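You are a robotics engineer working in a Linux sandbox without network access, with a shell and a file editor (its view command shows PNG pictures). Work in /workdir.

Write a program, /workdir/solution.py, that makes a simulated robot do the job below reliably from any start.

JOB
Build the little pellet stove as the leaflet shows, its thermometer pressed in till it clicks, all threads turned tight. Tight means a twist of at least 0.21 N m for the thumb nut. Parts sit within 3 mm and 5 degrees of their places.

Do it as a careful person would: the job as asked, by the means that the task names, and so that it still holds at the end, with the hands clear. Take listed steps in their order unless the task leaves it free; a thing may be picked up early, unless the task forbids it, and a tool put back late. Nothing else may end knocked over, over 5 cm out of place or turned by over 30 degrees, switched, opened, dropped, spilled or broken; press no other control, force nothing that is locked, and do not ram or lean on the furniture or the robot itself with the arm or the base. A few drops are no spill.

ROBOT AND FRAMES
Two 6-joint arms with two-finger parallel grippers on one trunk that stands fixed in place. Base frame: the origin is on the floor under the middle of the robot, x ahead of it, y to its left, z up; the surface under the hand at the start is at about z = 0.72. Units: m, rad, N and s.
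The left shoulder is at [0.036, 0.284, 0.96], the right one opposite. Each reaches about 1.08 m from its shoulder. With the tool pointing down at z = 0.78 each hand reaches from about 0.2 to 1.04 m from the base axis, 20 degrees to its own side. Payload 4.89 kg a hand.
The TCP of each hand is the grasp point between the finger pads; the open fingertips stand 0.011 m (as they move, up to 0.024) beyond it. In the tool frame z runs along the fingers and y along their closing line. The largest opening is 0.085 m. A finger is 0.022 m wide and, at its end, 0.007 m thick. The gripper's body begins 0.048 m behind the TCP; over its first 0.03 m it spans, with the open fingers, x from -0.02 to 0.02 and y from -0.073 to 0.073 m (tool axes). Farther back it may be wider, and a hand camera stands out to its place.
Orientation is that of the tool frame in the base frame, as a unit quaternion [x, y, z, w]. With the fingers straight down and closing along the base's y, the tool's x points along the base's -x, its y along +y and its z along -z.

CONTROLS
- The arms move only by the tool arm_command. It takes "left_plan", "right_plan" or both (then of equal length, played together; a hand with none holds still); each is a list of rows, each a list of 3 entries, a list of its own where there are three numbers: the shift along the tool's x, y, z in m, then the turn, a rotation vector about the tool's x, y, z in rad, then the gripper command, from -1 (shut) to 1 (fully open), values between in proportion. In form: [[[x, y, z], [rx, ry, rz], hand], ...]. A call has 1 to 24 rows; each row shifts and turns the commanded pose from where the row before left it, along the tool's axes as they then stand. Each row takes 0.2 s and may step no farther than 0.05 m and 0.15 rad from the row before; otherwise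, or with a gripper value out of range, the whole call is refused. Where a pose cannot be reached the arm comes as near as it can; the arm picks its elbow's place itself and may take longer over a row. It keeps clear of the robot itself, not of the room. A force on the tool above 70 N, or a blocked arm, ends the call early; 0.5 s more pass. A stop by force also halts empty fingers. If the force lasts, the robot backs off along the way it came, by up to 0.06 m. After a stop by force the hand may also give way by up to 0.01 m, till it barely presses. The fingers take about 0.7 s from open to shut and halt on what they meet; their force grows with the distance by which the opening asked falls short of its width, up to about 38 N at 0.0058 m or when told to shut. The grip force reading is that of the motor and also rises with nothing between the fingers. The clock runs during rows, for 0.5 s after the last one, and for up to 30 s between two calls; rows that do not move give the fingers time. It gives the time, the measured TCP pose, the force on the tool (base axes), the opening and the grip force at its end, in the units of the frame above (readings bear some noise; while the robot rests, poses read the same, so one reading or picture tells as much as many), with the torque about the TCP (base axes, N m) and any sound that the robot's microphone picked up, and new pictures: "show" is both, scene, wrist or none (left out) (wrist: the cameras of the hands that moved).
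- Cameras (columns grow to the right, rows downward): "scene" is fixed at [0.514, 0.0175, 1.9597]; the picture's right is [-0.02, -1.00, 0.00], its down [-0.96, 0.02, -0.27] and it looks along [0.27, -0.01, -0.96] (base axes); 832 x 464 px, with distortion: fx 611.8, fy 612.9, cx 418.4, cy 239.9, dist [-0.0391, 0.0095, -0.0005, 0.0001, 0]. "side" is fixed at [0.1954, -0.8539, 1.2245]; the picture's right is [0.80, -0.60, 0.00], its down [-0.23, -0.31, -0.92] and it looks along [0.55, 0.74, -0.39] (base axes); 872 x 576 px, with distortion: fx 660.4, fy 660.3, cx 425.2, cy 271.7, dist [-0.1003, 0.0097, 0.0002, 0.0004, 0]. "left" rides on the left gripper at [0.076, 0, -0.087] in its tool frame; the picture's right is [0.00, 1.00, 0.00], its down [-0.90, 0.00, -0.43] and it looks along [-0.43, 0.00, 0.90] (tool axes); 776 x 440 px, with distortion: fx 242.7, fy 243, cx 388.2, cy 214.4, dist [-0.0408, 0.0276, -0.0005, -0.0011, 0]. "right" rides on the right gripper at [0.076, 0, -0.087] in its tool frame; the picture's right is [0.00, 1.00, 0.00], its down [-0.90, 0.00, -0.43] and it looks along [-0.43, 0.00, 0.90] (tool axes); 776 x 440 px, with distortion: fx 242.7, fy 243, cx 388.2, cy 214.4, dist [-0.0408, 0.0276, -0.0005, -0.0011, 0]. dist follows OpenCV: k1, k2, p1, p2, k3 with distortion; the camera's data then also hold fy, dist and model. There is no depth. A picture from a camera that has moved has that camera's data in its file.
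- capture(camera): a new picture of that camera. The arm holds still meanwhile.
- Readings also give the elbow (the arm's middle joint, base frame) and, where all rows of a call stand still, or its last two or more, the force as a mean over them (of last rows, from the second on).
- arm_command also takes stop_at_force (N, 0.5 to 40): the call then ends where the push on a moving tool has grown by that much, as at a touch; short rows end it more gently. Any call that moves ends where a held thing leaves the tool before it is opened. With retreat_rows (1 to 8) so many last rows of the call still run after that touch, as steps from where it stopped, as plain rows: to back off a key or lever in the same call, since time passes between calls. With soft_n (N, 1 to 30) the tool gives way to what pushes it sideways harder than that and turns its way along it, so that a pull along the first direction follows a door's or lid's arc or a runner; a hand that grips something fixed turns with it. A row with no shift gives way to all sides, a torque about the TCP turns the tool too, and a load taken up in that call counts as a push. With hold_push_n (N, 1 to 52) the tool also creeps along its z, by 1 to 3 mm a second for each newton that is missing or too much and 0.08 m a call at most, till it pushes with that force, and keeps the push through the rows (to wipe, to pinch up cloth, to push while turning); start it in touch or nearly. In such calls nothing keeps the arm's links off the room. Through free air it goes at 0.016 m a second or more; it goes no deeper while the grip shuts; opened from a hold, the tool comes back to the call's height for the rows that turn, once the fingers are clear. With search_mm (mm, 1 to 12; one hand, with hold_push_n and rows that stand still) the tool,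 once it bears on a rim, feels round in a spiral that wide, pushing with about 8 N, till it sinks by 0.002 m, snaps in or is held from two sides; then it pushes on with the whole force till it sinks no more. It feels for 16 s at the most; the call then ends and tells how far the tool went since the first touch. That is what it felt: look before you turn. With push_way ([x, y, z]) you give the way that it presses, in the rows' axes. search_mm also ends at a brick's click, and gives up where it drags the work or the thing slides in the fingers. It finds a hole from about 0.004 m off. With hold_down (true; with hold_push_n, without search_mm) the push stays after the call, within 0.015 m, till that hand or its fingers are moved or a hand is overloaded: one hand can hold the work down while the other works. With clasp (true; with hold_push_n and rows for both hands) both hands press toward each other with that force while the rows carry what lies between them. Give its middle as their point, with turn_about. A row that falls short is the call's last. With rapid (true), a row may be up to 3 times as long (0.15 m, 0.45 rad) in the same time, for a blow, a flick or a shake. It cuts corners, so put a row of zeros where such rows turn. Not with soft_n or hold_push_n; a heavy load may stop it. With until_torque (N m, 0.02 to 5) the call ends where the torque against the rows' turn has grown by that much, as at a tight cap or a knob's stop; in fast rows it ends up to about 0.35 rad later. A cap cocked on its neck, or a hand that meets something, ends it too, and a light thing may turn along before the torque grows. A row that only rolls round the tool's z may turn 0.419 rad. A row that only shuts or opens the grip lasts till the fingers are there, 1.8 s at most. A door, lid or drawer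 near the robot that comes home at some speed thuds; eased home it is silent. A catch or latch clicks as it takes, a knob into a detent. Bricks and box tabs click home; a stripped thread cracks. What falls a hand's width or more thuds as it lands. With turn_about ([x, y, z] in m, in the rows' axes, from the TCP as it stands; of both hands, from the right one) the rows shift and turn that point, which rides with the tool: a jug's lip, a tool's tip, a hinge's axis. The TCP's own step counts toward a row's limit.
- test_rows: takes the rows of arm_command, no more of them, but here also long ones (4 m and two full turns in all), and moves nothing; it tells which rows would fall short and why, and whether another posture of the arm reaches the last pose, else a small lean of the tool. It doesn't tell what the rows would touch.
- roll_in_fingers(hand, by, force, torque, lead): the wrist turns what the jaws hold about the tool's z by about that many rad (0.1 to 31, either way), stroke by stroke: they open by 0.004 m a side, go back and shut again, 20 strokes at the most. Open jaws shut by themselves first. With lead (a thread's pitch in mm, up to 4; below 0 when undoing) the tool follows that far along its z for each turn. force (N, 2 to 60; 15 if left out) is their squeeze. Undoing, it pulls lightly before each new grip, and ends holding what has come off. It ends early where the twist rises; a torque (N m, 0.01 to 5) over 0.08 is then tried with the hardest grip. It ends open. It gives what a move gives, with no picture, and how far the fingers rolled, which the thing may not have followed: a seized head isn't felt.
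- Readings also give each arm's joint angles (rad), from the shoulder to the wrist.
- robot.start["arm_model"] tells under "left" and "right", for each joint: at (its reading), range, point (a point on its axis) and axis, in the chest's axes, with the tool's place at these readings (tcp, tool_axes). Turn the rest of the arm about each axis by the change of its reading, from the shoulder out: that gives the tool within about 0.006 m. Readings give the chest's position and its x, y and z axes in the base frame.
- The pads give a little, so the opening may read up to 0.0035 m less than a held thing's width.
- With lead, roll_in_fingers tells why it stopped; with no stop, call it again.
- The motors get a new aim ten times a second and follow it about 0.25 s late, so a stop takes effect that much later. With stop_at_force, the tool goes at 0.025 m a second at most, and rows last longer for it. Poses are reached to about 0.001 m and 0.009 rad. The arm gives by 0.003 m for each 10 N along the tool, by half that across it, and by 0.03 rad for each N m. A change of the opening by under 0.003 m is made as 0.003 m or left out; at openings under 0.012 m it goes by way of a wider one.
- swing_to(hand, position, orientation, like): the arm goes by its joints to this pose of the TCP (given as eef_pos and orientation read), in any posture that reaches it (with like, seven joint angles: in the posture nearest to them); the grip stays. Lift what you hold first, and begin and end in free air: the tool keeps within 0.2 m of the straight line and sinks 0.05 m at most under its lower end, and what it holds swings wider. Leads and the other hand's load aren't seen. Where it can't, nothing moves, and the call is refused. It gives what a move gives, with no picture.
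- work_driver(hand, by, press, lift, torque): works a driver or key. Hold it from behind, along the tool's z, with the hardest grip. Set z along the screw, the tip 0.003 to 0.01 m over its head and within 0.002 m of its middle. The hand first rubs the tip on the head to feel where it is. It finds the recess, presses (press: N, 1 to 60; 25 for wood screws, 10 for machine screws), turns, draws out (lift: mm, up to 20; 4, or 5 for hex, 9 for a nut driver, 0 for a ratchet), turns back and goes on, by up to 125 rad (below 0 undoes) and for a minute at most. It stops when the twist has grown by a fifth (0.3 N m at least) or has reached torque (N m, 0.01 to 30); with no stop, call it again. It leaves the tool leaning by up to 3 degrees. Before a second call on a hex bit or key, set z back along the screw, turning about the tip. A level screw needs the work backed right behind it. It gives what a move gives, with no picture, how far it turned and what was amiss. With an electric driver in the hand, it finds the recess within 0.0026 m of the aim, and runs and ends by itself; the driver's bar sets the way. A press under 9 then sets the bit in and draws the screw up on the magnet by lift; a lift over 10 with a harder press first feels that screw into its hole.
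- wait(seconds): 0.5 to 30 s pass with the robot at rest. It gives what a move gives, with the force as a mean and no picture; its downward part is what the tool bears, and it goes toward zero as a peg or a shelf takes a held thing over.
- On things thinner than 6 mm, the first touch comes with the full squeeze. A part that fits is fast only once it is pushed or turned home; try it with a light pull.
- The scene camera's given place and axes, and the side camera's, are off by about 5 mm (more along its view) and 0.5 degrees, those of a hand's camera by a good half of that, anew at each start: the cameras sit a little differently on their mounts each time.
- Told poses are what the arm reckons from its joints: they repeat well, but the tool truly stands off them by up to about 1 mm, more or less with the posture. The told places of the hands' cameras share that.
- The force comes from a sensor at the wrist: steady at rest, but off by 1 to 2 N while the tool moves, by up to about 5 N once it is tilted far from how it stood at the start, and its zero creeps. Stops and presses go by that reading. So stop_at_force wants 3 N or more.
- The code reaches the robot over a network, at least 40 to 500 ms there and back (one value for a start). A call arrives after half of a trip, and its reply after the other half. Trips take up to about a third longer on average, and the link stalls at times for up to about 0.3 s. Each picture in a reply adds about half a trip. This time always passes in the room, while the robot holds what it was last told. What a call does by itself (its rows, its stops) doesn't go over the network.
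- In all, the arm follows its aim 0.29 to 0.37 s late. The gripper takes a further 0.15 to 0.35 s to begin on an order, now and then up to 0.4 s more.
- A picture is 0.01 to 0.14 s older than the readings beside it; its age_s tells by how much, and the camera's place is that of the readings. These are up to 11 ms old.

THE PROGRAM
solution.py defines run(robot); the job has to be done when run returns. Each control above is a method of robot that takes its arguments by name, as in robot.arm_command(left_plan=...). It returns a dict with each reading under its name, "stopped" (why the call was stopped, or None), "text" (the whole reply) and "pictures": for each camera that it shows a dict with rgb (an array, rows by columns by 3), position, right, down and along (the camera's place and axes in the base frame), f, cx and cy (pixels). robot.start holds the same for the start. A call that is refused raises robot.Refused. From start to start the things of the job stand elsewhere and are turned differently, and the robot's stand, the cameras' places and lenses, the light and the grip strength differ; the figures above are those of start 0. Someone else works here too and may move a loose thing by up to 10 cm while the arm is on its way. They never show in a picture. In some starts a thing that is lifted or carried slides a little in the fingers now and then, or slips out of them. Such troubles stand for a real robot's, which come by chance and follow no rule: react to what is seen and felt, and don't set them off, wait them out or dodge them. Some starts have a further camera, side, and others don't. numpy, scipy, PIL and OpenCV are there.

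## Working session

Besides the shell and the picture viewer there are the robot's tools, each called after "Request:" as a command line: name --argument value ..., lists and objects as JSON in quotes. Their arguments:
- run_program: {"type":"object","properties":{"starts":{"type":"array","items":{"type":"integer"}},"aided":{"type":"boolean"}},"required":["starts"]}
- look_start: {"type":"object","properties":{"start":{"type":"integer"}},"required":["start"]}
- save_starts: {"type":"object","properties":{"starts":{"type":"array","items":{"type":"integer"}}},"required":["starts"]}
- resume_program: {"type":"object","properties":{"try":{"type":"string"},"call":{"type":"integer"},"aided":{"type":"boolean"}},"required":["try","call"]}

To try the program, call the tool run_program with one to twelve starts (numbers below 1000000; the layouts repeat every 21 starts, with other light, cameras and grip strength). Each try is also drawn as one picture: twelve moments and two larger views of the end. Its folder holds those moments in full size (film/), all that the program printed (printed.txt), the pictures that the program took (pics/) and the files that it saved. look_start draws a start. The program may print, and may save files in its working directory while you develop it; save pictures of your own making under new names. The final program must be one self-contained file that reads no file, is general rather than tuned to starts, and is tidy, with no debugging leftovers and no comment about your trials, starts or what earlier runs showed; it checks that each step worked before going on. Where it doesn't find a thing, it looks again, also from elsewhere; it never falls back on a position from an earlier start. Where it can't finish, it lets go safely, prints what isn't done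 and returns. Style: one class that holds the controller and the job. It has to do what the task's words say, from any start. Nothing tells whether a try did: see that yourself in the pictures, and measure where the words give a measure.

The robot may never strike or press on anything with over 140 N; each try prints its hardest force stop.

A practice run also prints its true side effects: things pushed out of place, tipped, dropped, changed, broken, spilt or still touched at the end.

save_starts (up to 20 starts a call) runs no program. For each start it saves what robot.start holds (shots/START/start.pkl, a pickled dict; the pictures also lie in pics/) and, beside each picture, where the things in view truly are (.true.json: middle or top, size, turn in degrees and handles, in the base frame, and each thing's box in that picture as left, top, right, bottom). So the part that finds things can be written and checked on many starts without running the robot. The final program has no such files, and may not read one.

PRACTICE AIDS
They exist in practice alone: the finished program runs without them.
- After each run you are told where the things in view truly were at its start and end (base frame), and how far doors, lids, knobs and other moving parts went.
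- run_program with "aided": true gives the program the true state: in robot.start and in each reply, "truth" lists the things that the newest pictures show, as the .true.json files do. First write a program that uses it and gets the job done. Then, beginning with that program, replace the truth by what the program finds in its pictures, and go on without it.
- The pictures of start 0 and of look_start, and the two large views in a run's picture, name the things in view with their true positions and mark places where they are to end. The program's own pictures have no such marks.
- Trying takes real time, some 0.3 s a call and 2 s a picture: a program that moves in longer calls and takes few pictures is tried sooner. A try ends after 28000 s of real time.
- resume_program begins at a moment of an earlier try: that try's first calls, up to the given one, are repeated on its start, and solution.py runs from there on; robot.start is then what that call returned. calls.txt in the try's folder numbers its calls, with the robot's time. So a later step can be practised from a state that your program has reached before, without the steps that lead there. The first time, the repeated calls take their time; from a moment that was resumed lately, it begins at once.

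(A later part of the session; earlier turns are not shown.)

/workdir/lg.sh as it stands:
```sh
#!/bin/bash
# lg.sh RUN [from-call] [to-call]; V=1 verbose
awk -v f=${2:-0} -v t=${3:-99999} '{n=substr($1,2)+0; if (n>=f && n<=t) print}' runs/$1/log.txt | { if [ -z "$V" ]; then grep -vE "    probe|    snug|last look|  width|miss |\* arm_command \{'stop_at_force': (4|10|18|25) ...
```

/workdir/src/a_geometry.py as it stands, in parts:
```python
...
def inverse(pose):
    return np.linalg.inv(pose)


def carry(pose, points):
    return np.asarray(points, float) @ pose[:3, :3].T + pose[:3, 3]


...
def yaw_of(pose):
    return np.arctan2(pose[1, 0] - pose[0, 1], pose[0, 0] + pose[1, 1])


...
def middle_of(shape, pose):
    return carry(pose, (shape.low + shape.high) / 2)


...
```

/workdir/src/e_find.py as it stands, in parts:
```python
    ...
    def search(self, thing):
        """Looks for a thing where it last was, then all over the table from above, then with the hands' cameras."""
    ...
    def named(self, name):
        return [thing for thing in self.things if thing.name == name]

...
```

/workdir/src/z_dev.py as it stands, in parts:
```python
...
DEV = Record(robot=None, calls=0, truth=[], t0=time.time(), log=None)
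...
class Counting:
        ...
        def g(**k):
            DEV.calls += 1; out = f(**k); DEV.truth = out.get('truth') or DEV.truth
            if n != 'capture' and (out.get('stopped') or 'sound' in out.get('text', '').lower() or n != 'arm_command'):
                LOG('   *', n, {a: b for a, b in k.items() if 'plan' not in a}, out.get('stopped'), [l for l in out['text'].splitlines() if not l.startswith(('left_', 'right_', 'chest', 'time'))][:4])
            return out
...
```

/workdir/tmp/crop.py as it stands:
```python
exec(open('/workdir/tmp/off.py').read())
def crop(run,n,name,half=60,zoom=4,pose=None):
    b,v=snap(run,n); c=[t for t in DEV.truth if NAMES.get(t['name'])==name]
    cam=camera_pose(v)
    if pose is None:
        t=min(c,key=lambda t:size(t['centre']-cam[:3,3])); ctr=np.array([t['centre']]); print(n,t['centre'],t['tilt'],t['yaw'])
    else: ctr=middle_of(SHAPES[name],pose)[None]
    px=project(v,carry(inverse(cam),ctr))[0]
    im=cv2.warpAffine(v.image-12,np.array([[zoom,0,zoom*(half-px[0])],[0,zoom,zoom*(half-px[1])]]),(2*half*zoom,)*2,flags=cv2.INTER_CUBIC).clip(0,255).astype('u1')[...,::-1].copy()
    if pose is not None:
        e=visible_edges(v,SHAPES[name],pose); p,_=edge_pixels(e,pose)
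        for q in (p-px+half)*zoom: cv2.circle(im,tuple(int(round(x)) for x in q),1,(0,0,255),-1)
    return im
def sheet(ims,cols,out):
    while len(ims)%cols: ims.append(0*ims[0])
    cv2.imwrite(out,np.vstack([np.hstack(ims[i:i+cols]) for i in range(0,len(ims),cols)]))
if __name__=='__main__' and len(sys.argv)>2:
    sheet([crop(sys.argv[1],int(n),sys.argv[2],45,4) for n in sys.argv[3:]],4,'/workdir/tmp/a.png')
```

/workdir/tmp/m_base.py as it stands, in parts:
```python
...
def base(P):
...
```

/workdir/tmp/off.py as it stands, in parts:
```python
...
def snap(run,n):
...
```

```bash
cd /workdir; V=1 W=150 ./lg.sh 031_start40 60 112 | grep -v find | cut -c1-150; V=1 W=150 ./lg.sh 031_start47 60 183 | grep -E "take|both|hold|parent|miss|probe|lowered|before" | awk 'NR>=1' | tail -62 | cut -c1-130
```

```text
[62]   last look 0.62 (0.4 -1.4 -0.2 | 0.06)
[63]   width 0.0039 (0.3 -0.2 -0.3 | 0.24 -0.08 0.09)
[65]   dragged [19.6  5.1 -0.1] None
[78] calibrated right 4 0.75 (1.9 1.1 -7.6 | -0.01 0.10 0.02) (703.2 107.7 720.0 | 0.51)
[87] calibrated left 4 0.76 (0.0 2.5 -3.4 | -0.16 -0.03 -0.04) (701.3 106.8 720.0 | 0.66)
[87] == checkpoint near t 261.1 real 298
[87] take guard right lean 3 skew 0 width 0.003 open 0.033
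[92]   both 0.52 (978.2 -234.6 726.0 | 0.26 -3.71 8.13) err [ 2.5  0.2 -0.1] tilt 3 yaw -82.0
[95]   last look 0.94 (-0.6 0.2 0.1 | -0.02)
[96]   width 0.0029 (-0.5 -0.2 0.2 | -0.13 0.30 -0.22)
[99]   hold 0.45 (0.0 -0.2 0.0 | -0.00) 0.56 (-0.2 0.9 2.7 | 0.01 -1.66 0.06) F [-0.8 -0.6 -1.3]
[99]   parent base 0.57 (1.5 0.4 0.0 | -0.04)
[101]   hold 0.90 (0.0 0.1 -0.0 | 0.01) 0.95 (-0.0 0.1 -1.5 | 0.00 1.42 0.00) F [-1.1  0.  -1.3]
[101]   parent base 0.53 (0.1 0.3 0.0 | -0.06)
[102]     miss (-0.3 -0.3 -0.2 | -0.12 -0.08 0.01)
[104]     probe [0. 0. 0.] [ 0.186 -0.085 15.964] [-0.2 -0.1 -0.3] [-0.008 -0.005  0.   ]
[105]     probe [0. 0. 0.] [-0.117 -0.382 15.464] [-0.1  0.1  0. ] [-0.014 -0.006  0.   ]
[106]     probe [0. 0. 0.] [-0.217 -0.381 13.864] [-0.2  0.2  0.1] [-0.008 -0.012  0.   ]
[107]     probe [0. 0. 0.] [-0.509  0.422 13.164] [0.  0.3 0.1] [ 0.01  -0.008  0.   ]
[108]     probe [0. 0. 0.] [ 0.193  0.615 12.464] [-0.1  0.2  0. ] [-0.014 -0.012  0.   ]
[109]     probe [0. 0. 0.] [-0.008  0.517 10.764] [-0.1  0.3  0.1] [-0.004 -0.018  0.   ]
[110]    * arm_command {'stop_at_force': 4} stopped in row 7 (right hand): force
[110]   lowered F [-0.5 -0.8 -1.5] M [-0.168 -0.019  0.012] [0.135 0.184 7.381]
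[111]    * arm_command {'stop_at_force': 10} stopped in row 10 (right hand): force
[111]   lowered F [-0.5 -2.9 -0.3] M [-0.427 -0.03  -0.015] [ 0.026 -0.865  0.765]
[112]   hold 0.82 (0.0 0.0 -0.0 | -0.01) 0.85 (-0.0 0.0 -2.0 | 0.00 1.52 -0.00) F [-0.5 -5.5  1.3]
[112]   before release [ 0.128 -0.816  1.708] 0.2
[60]   hold 0.77 (0.3 0.1 0.1 | -0.00 -0.01 0.00) 0.80 (1.6 0.2 -1.3 | 0.00 -0.16 0.00) F [ 0.3 -0.6 -0.2]
[60]   before release [-0.688  0.625  1.87 ] 0.3
[63] take base left lean 0 skew 0 width 0.004 open 0.034
[93] take guard right lean 3 skew 0 width 0.003 open 0.033
[98]   both 0.78 (933.9 -231.7 726.0 | 0.09 -3.89 2.75) err [-1.9  1.2 -0.1] tilt 3 yaw -87.0
[106]   hold 0.51 (-0.0 -0.1 -0.0 | -0.03) 0.69 (0.8 -1.0 -0.6 | -0.01 2.30 -0.08) F [ 0.4 -0.6 -1.7]
[106]   parent base 0.84 (-0.8 0.3 0.0 | 0.02)
[108]   hold 0.71 (-0.0 -0.1 -0.0 | 0.00 -0.01 0.03) 0.73 (0.1 -0.1 0.4 | -0.00 -0.68 0.04) F [ 0.3 -0.7 -1.3]
[108]   parent base 0.83 (-0.4 0.2 0.0 | 0.04)
[111]     miss (-0.1 -0.1 -0.9 | 0.05 -0.07 -0.28)
[113]     probe [0. 0. 0.] [-0.    -0.193 15.266] [ 0.3  0.1 -0.1] [ 0.002 -0.005  0.   ]
[114]     probe [0. 0. 0.] [-0.    -0.193 14.666] [ 0.2  0.2 -0.6] [-0.002  0.001  0.   ]
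[115]     probe [0. 0. 0.] [ 0.099 -0.293 13.066] [0.3 0.4 0. ] [-0.008 -0.004  0.   ]
[116]     probe [0. 0. 0.] [ 0.18  -0.478 12.794] [0.7 0.3 1.2] [ 0.008 -0.045  0.   ]
[117]     probe [0. 0. 0.] [-0.064 -0.549 12.554] [0.8 1.2 4.8] [ 0.052  0.008 -0.   ]
[119]     probe [-1  0  0] [-0.159  0.121 12.494] [ 1.1 -0.1  0.1] [ 0.114  0.016 -0.   ]
[121]     probe [1 0 0] [ 0.902 -0.092 13.697] [-0.3 -0.2 -0.2] [-0.142  0.003  0.   ]
[123]     probe [2 0 0] [ 1.283  0.055 14.916] [-2.8  0.5  0.6] [-0.631  0.136  0.   ]
[125]     probe [-1  1  0] [-0.509  0.828 15.694] [ 1.   0.  -0.5] [ 0.11   0.033 -0.   ]
[127]     probe [1 1 0] [ 0.789  0.493 16.665] [ 0.2  0.2 -0.4] [-0.112 -0.01   0.   ]
[129]     probe [2 1 0] [ 1.338  0.872 17.739] [-0.6 -0.2 -0.1] [-0.254  0.022  0.   ]
[131]     probe [3 0 0] [ 1.993 -0.229 18.976] [-2.8 -0.4  0.5] [-0.581  0.001  0.   ]
[133]     probe [-1 -1  0] [-0.311 -1.39  19.066] [ 0.3 -0.6 -0.7] [ 0.012  0.01  -0.   ]
[134]     probe [-1 -1  0] [-0.211 -1.391 18.266] [-0.1 -0.6 -0.8] [-0.004  0.011  0.   ]
[135]     probe [-1 -1  0] [-0.111 -1.392 17.266] [ 0.5 -0.9 -0.4] [ 0.01  -0.004  0.   ]
[136]     probe [-1 -1  0] [-0.212 -1.591 16.266] [ 0.4 -1.  -0.2] [ 0.016  0.011 -0.   ]
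[137]     probe [-1 -1  0] [-0.314 -1.79  15.266] [ 0.5 -0.9 -0.4] [ 0.01   0.006 -0.   ]
[138]     probe [-1 -1  0] [-0.233 -1.975 14.694] [ 0.3 -0.9 -0.4] [ 0.052  0.007 -0.   ]
[139]     probe [-1 -1  0] [-0.376 -1.877 12.994] [ 0.8 -0.9 -0.2] [ 0.142 -0.004  0.   ]
[141]     probe [ 1 -1  0] [ 1.043 -1.705 14.766] [ 0.3  0.  -0.6] [-0.118 -0.017  0.   ]
[143]     probe [ 2 -1  0] [ 1.37  -1.445 15.916] [-2.4  0.5  0.3] [-0.605  0.148  0.   ]
[145]     probe [-2  0  0] [-0.942 -0.984 16.663] [ 2.4 -0.4 -0.4] [ 0.255  0.046 -0.   ]
[147]     probe [0 1 0] [ 0.219  0.021 17.498] [ 0.8  0.2 -0.2] [ 0.022 -0.001  0.   ]
[148]     probe [0 1 0] [ 0.117 -0.178 15.998] [ 1.  -0.1 -0.5] [-0.01  -0.001  0.   ]
[149]     probe [0 1 0] [ 0.115 -0.378 15.298] [ 0.8 -0.2 -0.4] [ 0.002  0.015 -0.   ]
[150]     probe [0 1 0] [ 0.015 -0.377 14.098] [ 0.8 -0.1 -0.2] [ 0.002  0.017 -0.   ]
[151]     probe [0 1 0] [ 0.015 -0.377 13.198] [ 0.8 -0.2 -0.3] [ 0.002  0.014 -0.   ]
[152]     probe [0 1 0] [-0.185 -0.375 12.698] [ 0.7 -0.1 -0.4] [ 0.008  0.009 -0.   ]
[153]     probe [0 1 0] [-0.162 -0.348 12.454] [0.8 1.1 3.8] [ 0.062  0.041 -0.   ]
[155]     probe [ 0 -1  0] [ 0.237 -2.398 12.866] [0.3 0.  0.7] [ 0.022 -0.014  0.   ]
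[156]     probe [ 0 -1  0] [ 0.319 -2.552 12.554] [0.8 0.8 3.9] [ 0.042  0.018 -0.   ]
[158]     probe [ 0 -2  0] [ 0.228 -3.398 12.966] [0.6 0.5 0.8] [ 0.004  0.025 -0.   ]
[159]     probe [ 0 -2  0] [ 0.212 -3.282 12.794] [0.8 1.1 4. ] [ 0.052  0.05  -0.   ]
[161]     probe [-1 -2  0] [-0.19  -3.579 12.594] [1.1 0.7 1.3] [ 0.134  0.05  -0.   ]
[163]     probe [2 2 0] [ 1.389  0.686 14.175] [-3.3 -0.2  0.6] [-0.611 -0.121  0.   ]
[165]     probe [-2  1  0] [-0.39  -0.505 14.729] [3.2 0.8 0.2] [ 0.527  0.021 -0.   ]
[167]     probe [1 2 0] [ 1.238  0.873 15.739] [-0.8  0.2 -0.5] [-0.281  0.05   0.   ]
[169]     probe [-1  2  0] [-0.5   -0.088 16.666] [ 1.1  0.2 -0.9] [ 0.024  0.013 -0.   ]
[170]     probe [-1  2  0] [-0.517 -0.172 14.894] [ 1.  -0.1 -0.4] [ 0.11  -0.011  0.   ]
[172]     probe [0 2 0] [ 0.457 -0.    16.566] [ 0.  -0.3 -0.1] [-0.03   0.009  0.   ]
[173]     probe [0 2 0] [ 0.36   0.301 14.866] [-0.4 -0.2  0.1] [-0.006 -0.009  0.   ]
[174]     probe [0 2 0] [ 0.157 -0.098 14.266] [-0.4 -0.4  0.1] [-0.016  0.003  0.   ]
[175]     probe [0 2 0] [ 0.356 -0.199 13.466] [ 0.  -0.4  0.1] [ 0.01   0.003 -0.   ]
[176]     probe [0 2 0] [ 0.156 -0.266 12.426] [ 0.1 -0.5  1.5] [ 0.004 -0.049  0.   ]
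[177]     probe [0 2 0] [ 0.156 -0.266 12.426] [ 0.3 -0.5  1.7] [ 0.002 -0.06   0.   ]
[179]     probe [0 3 0] [ 0.464  0.8   12.666] [ 0.1 -0.3  0.3] [-0.006  0.006  0.   ]
[180]     probe [0 3 0] [ 0.066  1.003 10.866] [ 0.  -0.1  0.1] [ 0.02   0.075 -0.   ]
[181]   lowered F [ 0.3 -0.9 -1.3] M [0.021 0.008 0.041] [0.736 1.734 7.144]
[182]   lowered F [ 0.3 -2.2  1.6] M [0.064 0.028 0.052] [0.464 0.836 1.048]
[183]   hold 0.74 (0.0 -0.1 0.0 | 0.01) 0.75 (0.2 -0.1 -0.1 | -0.00 0.28 0.01) F [ 0.3 -3.3  1.5]
[183]   before release [0.504 0.796 1.284] 0.2
```

```bash
cd /workdir; V=1 W=150 ./lg.sh 030_start14 456 560 | cut -c1-140 | head -75
```

```text
[456]   parent base 0.68 (-0.2 -0.3 0.0 | -0.07)
[456]   seat guard 0.98 0.98 [ 0.064 -0.108 -0.064] 2.4 err [-1.1 -1.5 -0.1] tilt 2 yaw -90.0
[456] == checkpoint step 4 guard t 885.0 real 1180
[456] take grate right lean 0 skew 0 width 0.003 open 0.033
[459]   find grate 0.60 of [0.6] (884.2 -434.9 720.0 | -78.49) err [ 0.2 -1.9 -0.3] yaw -169.0
[462]   last look 0.75 (0.3 0.3 0.3 | -0.27)
[463]   width 0.0028 (-1.2 -0.3 0.5 | 0.11 -0.23 0.07)
[465] INJECTED grate (790.8 -187.1 760.7 | -0.12 -0.12 -25.77) height 41
[465] SETBACK the grate slipped out of the fingers
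[465] == checkpoint setback t 907.7 real 1200
[466] search grate
[468]   glance 0.53/0/[ 784. -242.  738.] 0.45/90/[ 775. -216.  785.] 0.42/90/[ 764. -234.  785.] 0.40/0/[ 769. -267.  738.]
[474]   inspect 0.53/0/0 0.53/0/0 0.37/0/0 0.26/180/0 0.20/90/0 0.16/90/0 0.11/90/0 0.10/90/0 0.09/90/0
[474]   inspected grate 0.53 (786.0 -243.6 720.0 | -30.51) err [-0.  -1.6 -0.3] tilt 0 yaw -120.0
[474] take grate right lean 0 skew 0 width 0.003 open 0.033
[476]   find grate 0.52 of [0.52] (786.9 -243.9 720.0 | -30.68) err [ 0.9 -1.9 -0.3] yaw -120.0
[476]   find grate 0.52 of [0.52 0.43 0.4 ] (786.9 -243.9 720.0 | -30.65) err [ 0.9 -1.9 -0.3] yaw -120.0
[476]   find grate 0.52 of [0.52 0.52 0.35 0.34] (786.9 -243.9 720.0 | -30.65) err [ 0.9 -1.9 -0.3] yaw -120.0
[479]   last look 0.69 (-0.2 0.1 0.2 | 0.08)
[480]   width 0.0028 (-0.4 -0.1 -0.6 | -0.08 0.14 -0.16)
[483]   hold 0.27 (0.2 0.0 0.1 | 0.00 0.01 -0.01) 0.58 (-0.9 -0.1 2.5 | 0.00 -0.03 0.00) F [-0.2  0.9 -2.8]
[483]   parent base 0.46 (-0.6 -0.3 0.0 | -0.13)
[485]   hold 0.59 (0.1 -0.2 0.2 | 0.01 0.00 -0.01) 0.60 (0.1 -0.1 0.4 | -0.00 0.01 0.00) F [-0.6  0.6 -2.2]
[485]   parent base 0.51 (-0.3 -0.2 0.0 | -0.04)
[488]     miss (-0.7 0.3 -0.6 | -0.02 0.08 -0.15)
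[490]     probe [0. 0. 0.] [-0.531 -0.222  9.749] [0.1 0.2 0.3] [ 0.014  0.018 -0.   ]
[491]     probe [0. 0. 0.] [-0.832  0.077  9.049] [1.  0.2 0.3] [ 0.01   0.008 -0.   ]
[492]     probe [0. 0. 0.] [-0.731 -0.223  7.449] [0.5 0.4 0.2] [-0.     0.026  0.   ]
[493]     probe [0. 0. 0.] [0.067 0.58  6.849] [ 0.3 -0.4  0.6] [-0.008  0.024  0.   ]
[494]     probe [0. 0. 0.] [0.067 0.575 6.476] [ 0.7 -0.8  0.8] [-0.012  0.068  0.   ]
[495]     probe [0. 0. 0.] [-0.028  0.669  5.601] [ 0.9 -0.8  2.6] [-0.015  0.118  0.   ]
[497]     probe [ 0 -1  0] [-0.328 -1.022  6.049] [ 0.2 -0.4  0.3] [-0.012  0.044  0.   ]
[498]     probe [ 0 -1  0] [-0.227 -1.032  5.602] [ 0.  -0.4  2.7] [-0.041  0.094  0.   ]
[500]     probe [ 1 -1  0] [ 0.276 -0.43   6.101] [ 0.7 -0.7  0.2] [-0.021  0.151  0.   ]
[502]     probe [ 1 -2  0] [ 0.675 -1.818  7.049] [ 0.9  0.2 -0.3] [-0.004  0.028  0.   ]
[503]     probe [ 1 -2  0] [ 0.976 -2.022  6.376] [ 0.5 -0.6  0.2] [-0.01   0.085  0.   ]
[504]     probe [ 1 -2  0] [ 0.849 -1.927  5.702] [ 0.  -0.3  2.6] [-0.071  0.098  0.   ]
[506]     probe [ 2 -2  0] [ 1.274 -1.527  6.202] [ 0.9 -0.5  0.3] [-0.044  0.139  0.   ]
[508]     probe [ 0 -2  0] [-0.625 -1.823  7.049] [ 0.5 -0.7 -0.8] [-0.01   0.002  0.   ]
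[509]     probe [ 0 -2  0] [-0.325 -1.827  5.976] [ 0.4 -0.8 -0.2] [-0.024  0.097  0.   ]
[511]     probe [ 0 -3  0] [-0.624 -2.323  7.049] [ 0.2 -0.6 -0.4] [-0.012  0.016  0.   ]
[512]     probe [ 0 -3  0] [-0.523 -2.427  6.276] [ 0.5 -0.4  0.5] [-0.03   0.094  0.   ]
[513]     probe [ 0 -3  0] [-0.85  -2.132  5.702] [ 0.5 -0.3  2.5] [-0.131  0.108  0.   ]
[515]     probe [ 2 -1  0] [ 1.376 -0.616  6.248] [-0.3 -0.3  0.7] [-0.032  0.148  0.   ]
[517]     probe [1 0 0] [ 0.474 -0.409  6.596] [ 0.4 -1.  -0.9] [ 0.007  0.042 -0.   ]
[518]     probe [1 0 0] [ 0.7   -0.019  6.248] [-0.2 -0.9  0.1] [-0.017  0.084  0.   ]
[519]     probe [1 0 0] [ 0.574 -0.123  5.575] [-0.7 -0.2  2.3] [-0.019  0.182  0.   ]
[521]     probe [-1 -1  0] [-1.424 -0.625  6.048] [ 0.5 -0.9  1.3] [-0.02   0.124  0.   ]
[523]     probe [-1 -2  0] [-1.62  -2.316  6.496] [0.5 0.  0. ] [ 0.001  0.031 -0.   ]
[524]     probe [-1 -2  0] [-0.794 -1.824  5.948] [ 0.6 -0.1  0.3] [-0.016  0.096  0.   ]
[525]     probe [-1 -2  0] [-0.82  -1.828  5.575] [ 1.  -0.3  2.7] [-0.011  0.158  0.   ]
[527]     probe [-2 -2  0] [-2.12  -1.827  6.148] [ 1.1 -0.3  0.7] [ 0.064  0.148 -0.   ]
[529]     probe [-2 -1  0] [-2.034 -1.018  6.998] [ 2.6 -1.3 -0.8] [ 0.473 -0.11   0.   ]
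[531]     probe [2 0 0] [ 1.373 -0.106  7.496] [ 0.3 -1.1 -0.7] [-0.007  0.038  0.   ]
[532]     probe [2 0 0] [ 1.373 -0.206  6.696] [ 0.7 -1.6 -0.2] [-0.001  0.017  0.   ]
[533]     probe [2 0 0] [ 1.274 -0.216  5.848] [ 0.4 -1.4  0.2] [-0.013  0.104  0.   ]
[535]     probe [-1  0  0] [-1.201 -0.116  6.496] [-0.1 -0.2 -0.3] [-0.013  0.043  0.   ]
[536]     probe [-1  0  0] [-1.426 -0.125  6.148] [ 0.3 -0.5  0.3] [-0.008  0.11   0.   ]
[538]     probe [-2  0  0] [-1.902  0.281  6.596] [ 0.8 -0.1 -0.4] [ 0.043  0.037 -0.   ]
[539]     probe [-2  0  0] [-1.929  0.673  6.248] [ 0.2 -0.1  0.4] [-0.012  0.086  0.   ]
[540]     probe [-2  0  0] [-1.928  0.668  5.475] [ 0.8 -0.4  2.3] [ 0.021  0.184 -0.   ]
[542]     probe [-1  1  0] [-1.43   1.175  6.048] [ 0.7 -0.9  0.8] [ 0.008  0.084 -0.   ]
[543]     probe [-1  1  0] [-1.43   1.27   5.475] [ 1.3 -0.5  2.5] [ 0.031  0.18  -0.   ]
[545]     probe [0 1 0] [-0.457  1.179  6.048] [ 0.6 -0.5  0.5] [-0.026  0.08   0.   ]
[546]     probe [0 1 0] [-0.351  1.175  5.574] [ 0.9 -0.1  2.8] [-0.025  0.186  0.   ]
[548]     probe [1 1 0] [0.468 1.681 6.148] [ 0.4 -0.5  0.4] [-0.034  0.11   0.   ]
[550]     probe [2 1 0] [1.868 1.195 6.596] [ 0.2 -0.4  0.3] [-0.002  0.035  0.   ]
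[551]     probe [2 1 0] [1.469 1.385 6.148] [ 0.3 -0.8  1.3] [ 0.002  0.078 -0.   ]
[552]     probe [2 1 0] [1.474 1.48  5.574] [ 0.3 -0.5  2.6] [ 0.001  0.18  -0.   ]
[554]     probe [3 0 0] [2.473 0.088 6.048] [ 0.  -0.9  0.5] [-0.03   0.114  0.   ]
[556]     probe [1 2 0] [0.166 1.89  6.596] [ 0.5 -1.1  0.2] [ 0.001  0.027 -0.   ]
[557]     probe [1 2 0] [0.762 2.082 5.649] [ 1.1 -0.6  0.5] [-0.006  0.146  0.   ]
[559]     probe [0 2 0] [-0.435  2.383  6.522] [ 0.6 -0.3 -0.1] [-0.015  0.039  0.   ]
[560]     probe [0 2 0] [-0.234  2.279  6.148] [ 0.4 -0.3  0.7] [-0.014  0.078  0.   ]
```

```bash
cd /workdir; cat > tmp/t11.py <<'E'
import glob,re,collections
st=collections.defaultdict(list)
for f in sorted(glob.glob('/workdir/runs/0[23][3-90]_start*/log.txt')):
    if int(f.split('/')[-2][:3])<23 : continue
    n=0; ins=0; run=f.split('/')[-2]
    for l in open(f):
        if 'probe' in l and '[0. 0. 0.]' not in l: n+=1
        if 'before release' in l: ins+=1
        m=re.search(r'  seat (\w+) ',l)
        if m: st[m.group(1)].append(f'{ins}/{n}'); n=ins=0
for k,v in st.items(): print(k,' '.join(v))
E
python3 tmp/t11.py
```

```text
brick 1/2 1/0 2/59 1/44 1/12 1/35 1/33 1/49 2/98 1/31 1/24 1/30 1/32 1/7 1/47 1/4 1/4 1/34 1/56 1/49 1/11 1/6 1/7 1/14 1/0 1/0 1/0 1/0 1/2 1/0 1/6 1/0 1/0 1/0 1/0 2/0 1/0 1/0 1/0 1/0 1/29 1/0 1/0 1/13 1/0 1/0 1/0 1/0 2/0 1/0 1/0 2/0 1/0 1/0 0/0 1/0 1/3 0/0 1/9 1/0 1/0 1/0 1/0 2/0 1/0 1/0 1/12
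guard 1/4 1/0 1/4 1/0 2/27 1/0 1/0 1/4 1/0 3/86 2/60 1/30
grate 1/53 1/54 1/5 1/46 1/0 1/0 1/14 1/0 1/0 1/0 1/8
hood 3/177 1/45 6/254 1/10 1/12 1/10 1/10 1/12 1/11 0/0
nut 1/0 1/0 1/0 1/0 1/0 1/0 1/0 1/0 1/0 1/0 1/0 1/0 1/0 1/0 2/0 1/0 1/0
thermometer 1/0 2/0 1/0 1/0 1/0 1/0 5/0
front 1/0 1/30 1/0 1/4 1/5 1/0
hopper 1/0 1/0 1/0 2/0 1/0
lid 1/0 1/0 1/0 1/0 1/0
chimney 1/0 1/0 1/0 1/0 1/0
cowl 1/0 1/0 1/0 1/0 0/0
```

```bash
cd /workdir; cat > tmp/t12.py <<'E'
exec(open('/workdir/tmp/crop.py').read().split("if __name__")[0])
import glob
run='030_start14'
for f in sorted(glob.glob(f'runs/{run}/snaps/*.pkl')):
    n=int(f[-8:-4])
    if not 456<=n<=700: continue
    b,v=snap(run,n); g=b.named('grate')[0]
    T={t['name']:t for t in DEV.truth}
    rel=lambda p:(carry(inverse(b.base.pose),p)*1e3).round(1)
    print(n,'est',rel(middle_of(g.shape,g.pose)),round(np.degrees(yaw_of(g.pose)),1),'true',rel(T['fire grate']['centre']),T['fire grate']['yaw'],T['fire grate']['tilt'],'guard',rel(T['flame guard']['centre']),T['flame guard']['yaw'],'base yaw',round(np.degrees(yaw_of(b.base.pose)),1), rel(T['stove base']['centre']) if 'stove base' in T else '')
b,v=snap(run,485); cv2.imwrite('tmp/a.png',cv2.resize((v.image-12).clip(0,255).astype('u1')[...,::-1],None,fx=2,fy=2,interpolation=cv2.INTER_CUBIC))
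E
./py tmp/t12.py; grep calibrated runs/030_start14/log.txt
```

```text
456 est [ 151.  -491.4   17.7] -77.4 true [ 156.5 -493.3   18. ] -169.0 0 guard [60.   0.8 56. ] -90.0 base yaw 0.1 [-1.   0.9 49. ]
459 est [ 151.8 -490.9   17.7] -77.4 true [ 157.3 -492.8   18. ] -169.0 0 guard [60.2  1.2 56. ] -90.0 base yaw -0.0 
462 est [ 157.5 -494.7   17.7] -78.5 true [ 157.3 -492.8   18. ] -169.0 0 guard [60.2  1.2 56. ] -90.0 base yaw -0.0 
468 est [  64.1 -246.9   58.4] -25.8 true [  59.3 -301.8   18. ] -120.0 0 guard [60.2  1.2 56. ] -90.0 base yaw -0.0 
470 est [  64.1 -246.9   58.4] -25.8 true [  59.3 -301.8   18. ] -120.0 0 guard [60.2  1.2 56. ] -90.0 base yaw -0.0 
472 est [  64.1 -246.9   58.4] -25.8 true [  59.3 -301.8   18. ] -120.0 0 guard [60.2  1.2 56. ] -90.0 base yaw -0.0 
474 est [  64.1 -246.9   58.4] -25.8 true [  59.3 -301.8   18. ] -120.0 0 guard [60.2  1.2 56. ] -90.0 base yaw -0.0 
476 est [  59.2 -303.5   17.7] -30.5 true [  59.3 -301.8   18. ] -120.0 0 guard [60.2  1.2 56. ] -90.0 base yaw -0.0 
479 est [  60.2 -303.7   17.7] -30.7 true [  59.3 -301.8   18. ] -120.0 0 guard [60.2  1.2 56. ] -90.0 base yaw -0.0 
483 est [100.6  -0.2  80.3] 0.2 true [99.2  0.2 80. ] -90.0 1 guard [60.2  1.2 56. ] -90.0 base yaw -0.0 [-0.8  1.2 49. ]
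485 est [101.5  -0.2  63.9] -0.3 true [98.8 -0.3 66. ] -90.0 1 guard [60.8  1.6 56. ] -90.0 base yaw -0.1 [-0.2  1.4 49. ]
580 est [99.   2.6 53.1] -0.3 true [96.1  3.  56. ] -90.0 0 guard [61.1  1.9 56. ] -90.0 base yaw -0.2 [ 0.1  1.7 49. ]
583 est [100.    0.1  63.8] -0.3 true [97.1 -0.  66. ] -90.0 1 guard [61.1  1.9 56. ] -90.0 base yaw -0.2 [ 0.1  1.7 49. ]
678 est [100.8   3.8  53.6] -0.3 true [98.3  4.9 56. ] -90.0 0 guard [61.3  1.8 56. ] -90.0 base yaw -0.2 [ 0.3  1.7 49. ]
681 est [100.8  -0.   63. ] -0.3 true [98.3  0.9 64. ] -90.0 0 guard [61.3  1.8 56. ] -90.0 base yaw -0.2 [ 0.3  1.7 49. ]
[16] calibrated left 4 0.73 (1.4 3.5 -4.1 | -0.13 -0.06 -0.02) (884.0 78.3 720.0 | 0.00 0.00 -0.10)
[25] calibrated right 4 0.73 (-1.8 -0.1 -0.6 | -0.17 -0.04 0.00) (885.3 77.6 720.0 | 0.00 0.00 -0.24)
[77] calibrated right 4 0.73 (-1.8 0.0 -0.5 | -0.19 -0.05 -0.01) (728.5 61.0 720.0 | 0.00 0.00 0.36)
[86] calibrated left 4 0.75 (1.4 3.4 -4.0 | -0.12 -0.06 -0.04) (727.2 61.6 720.0 | 0.00 0.00 0.53)
```

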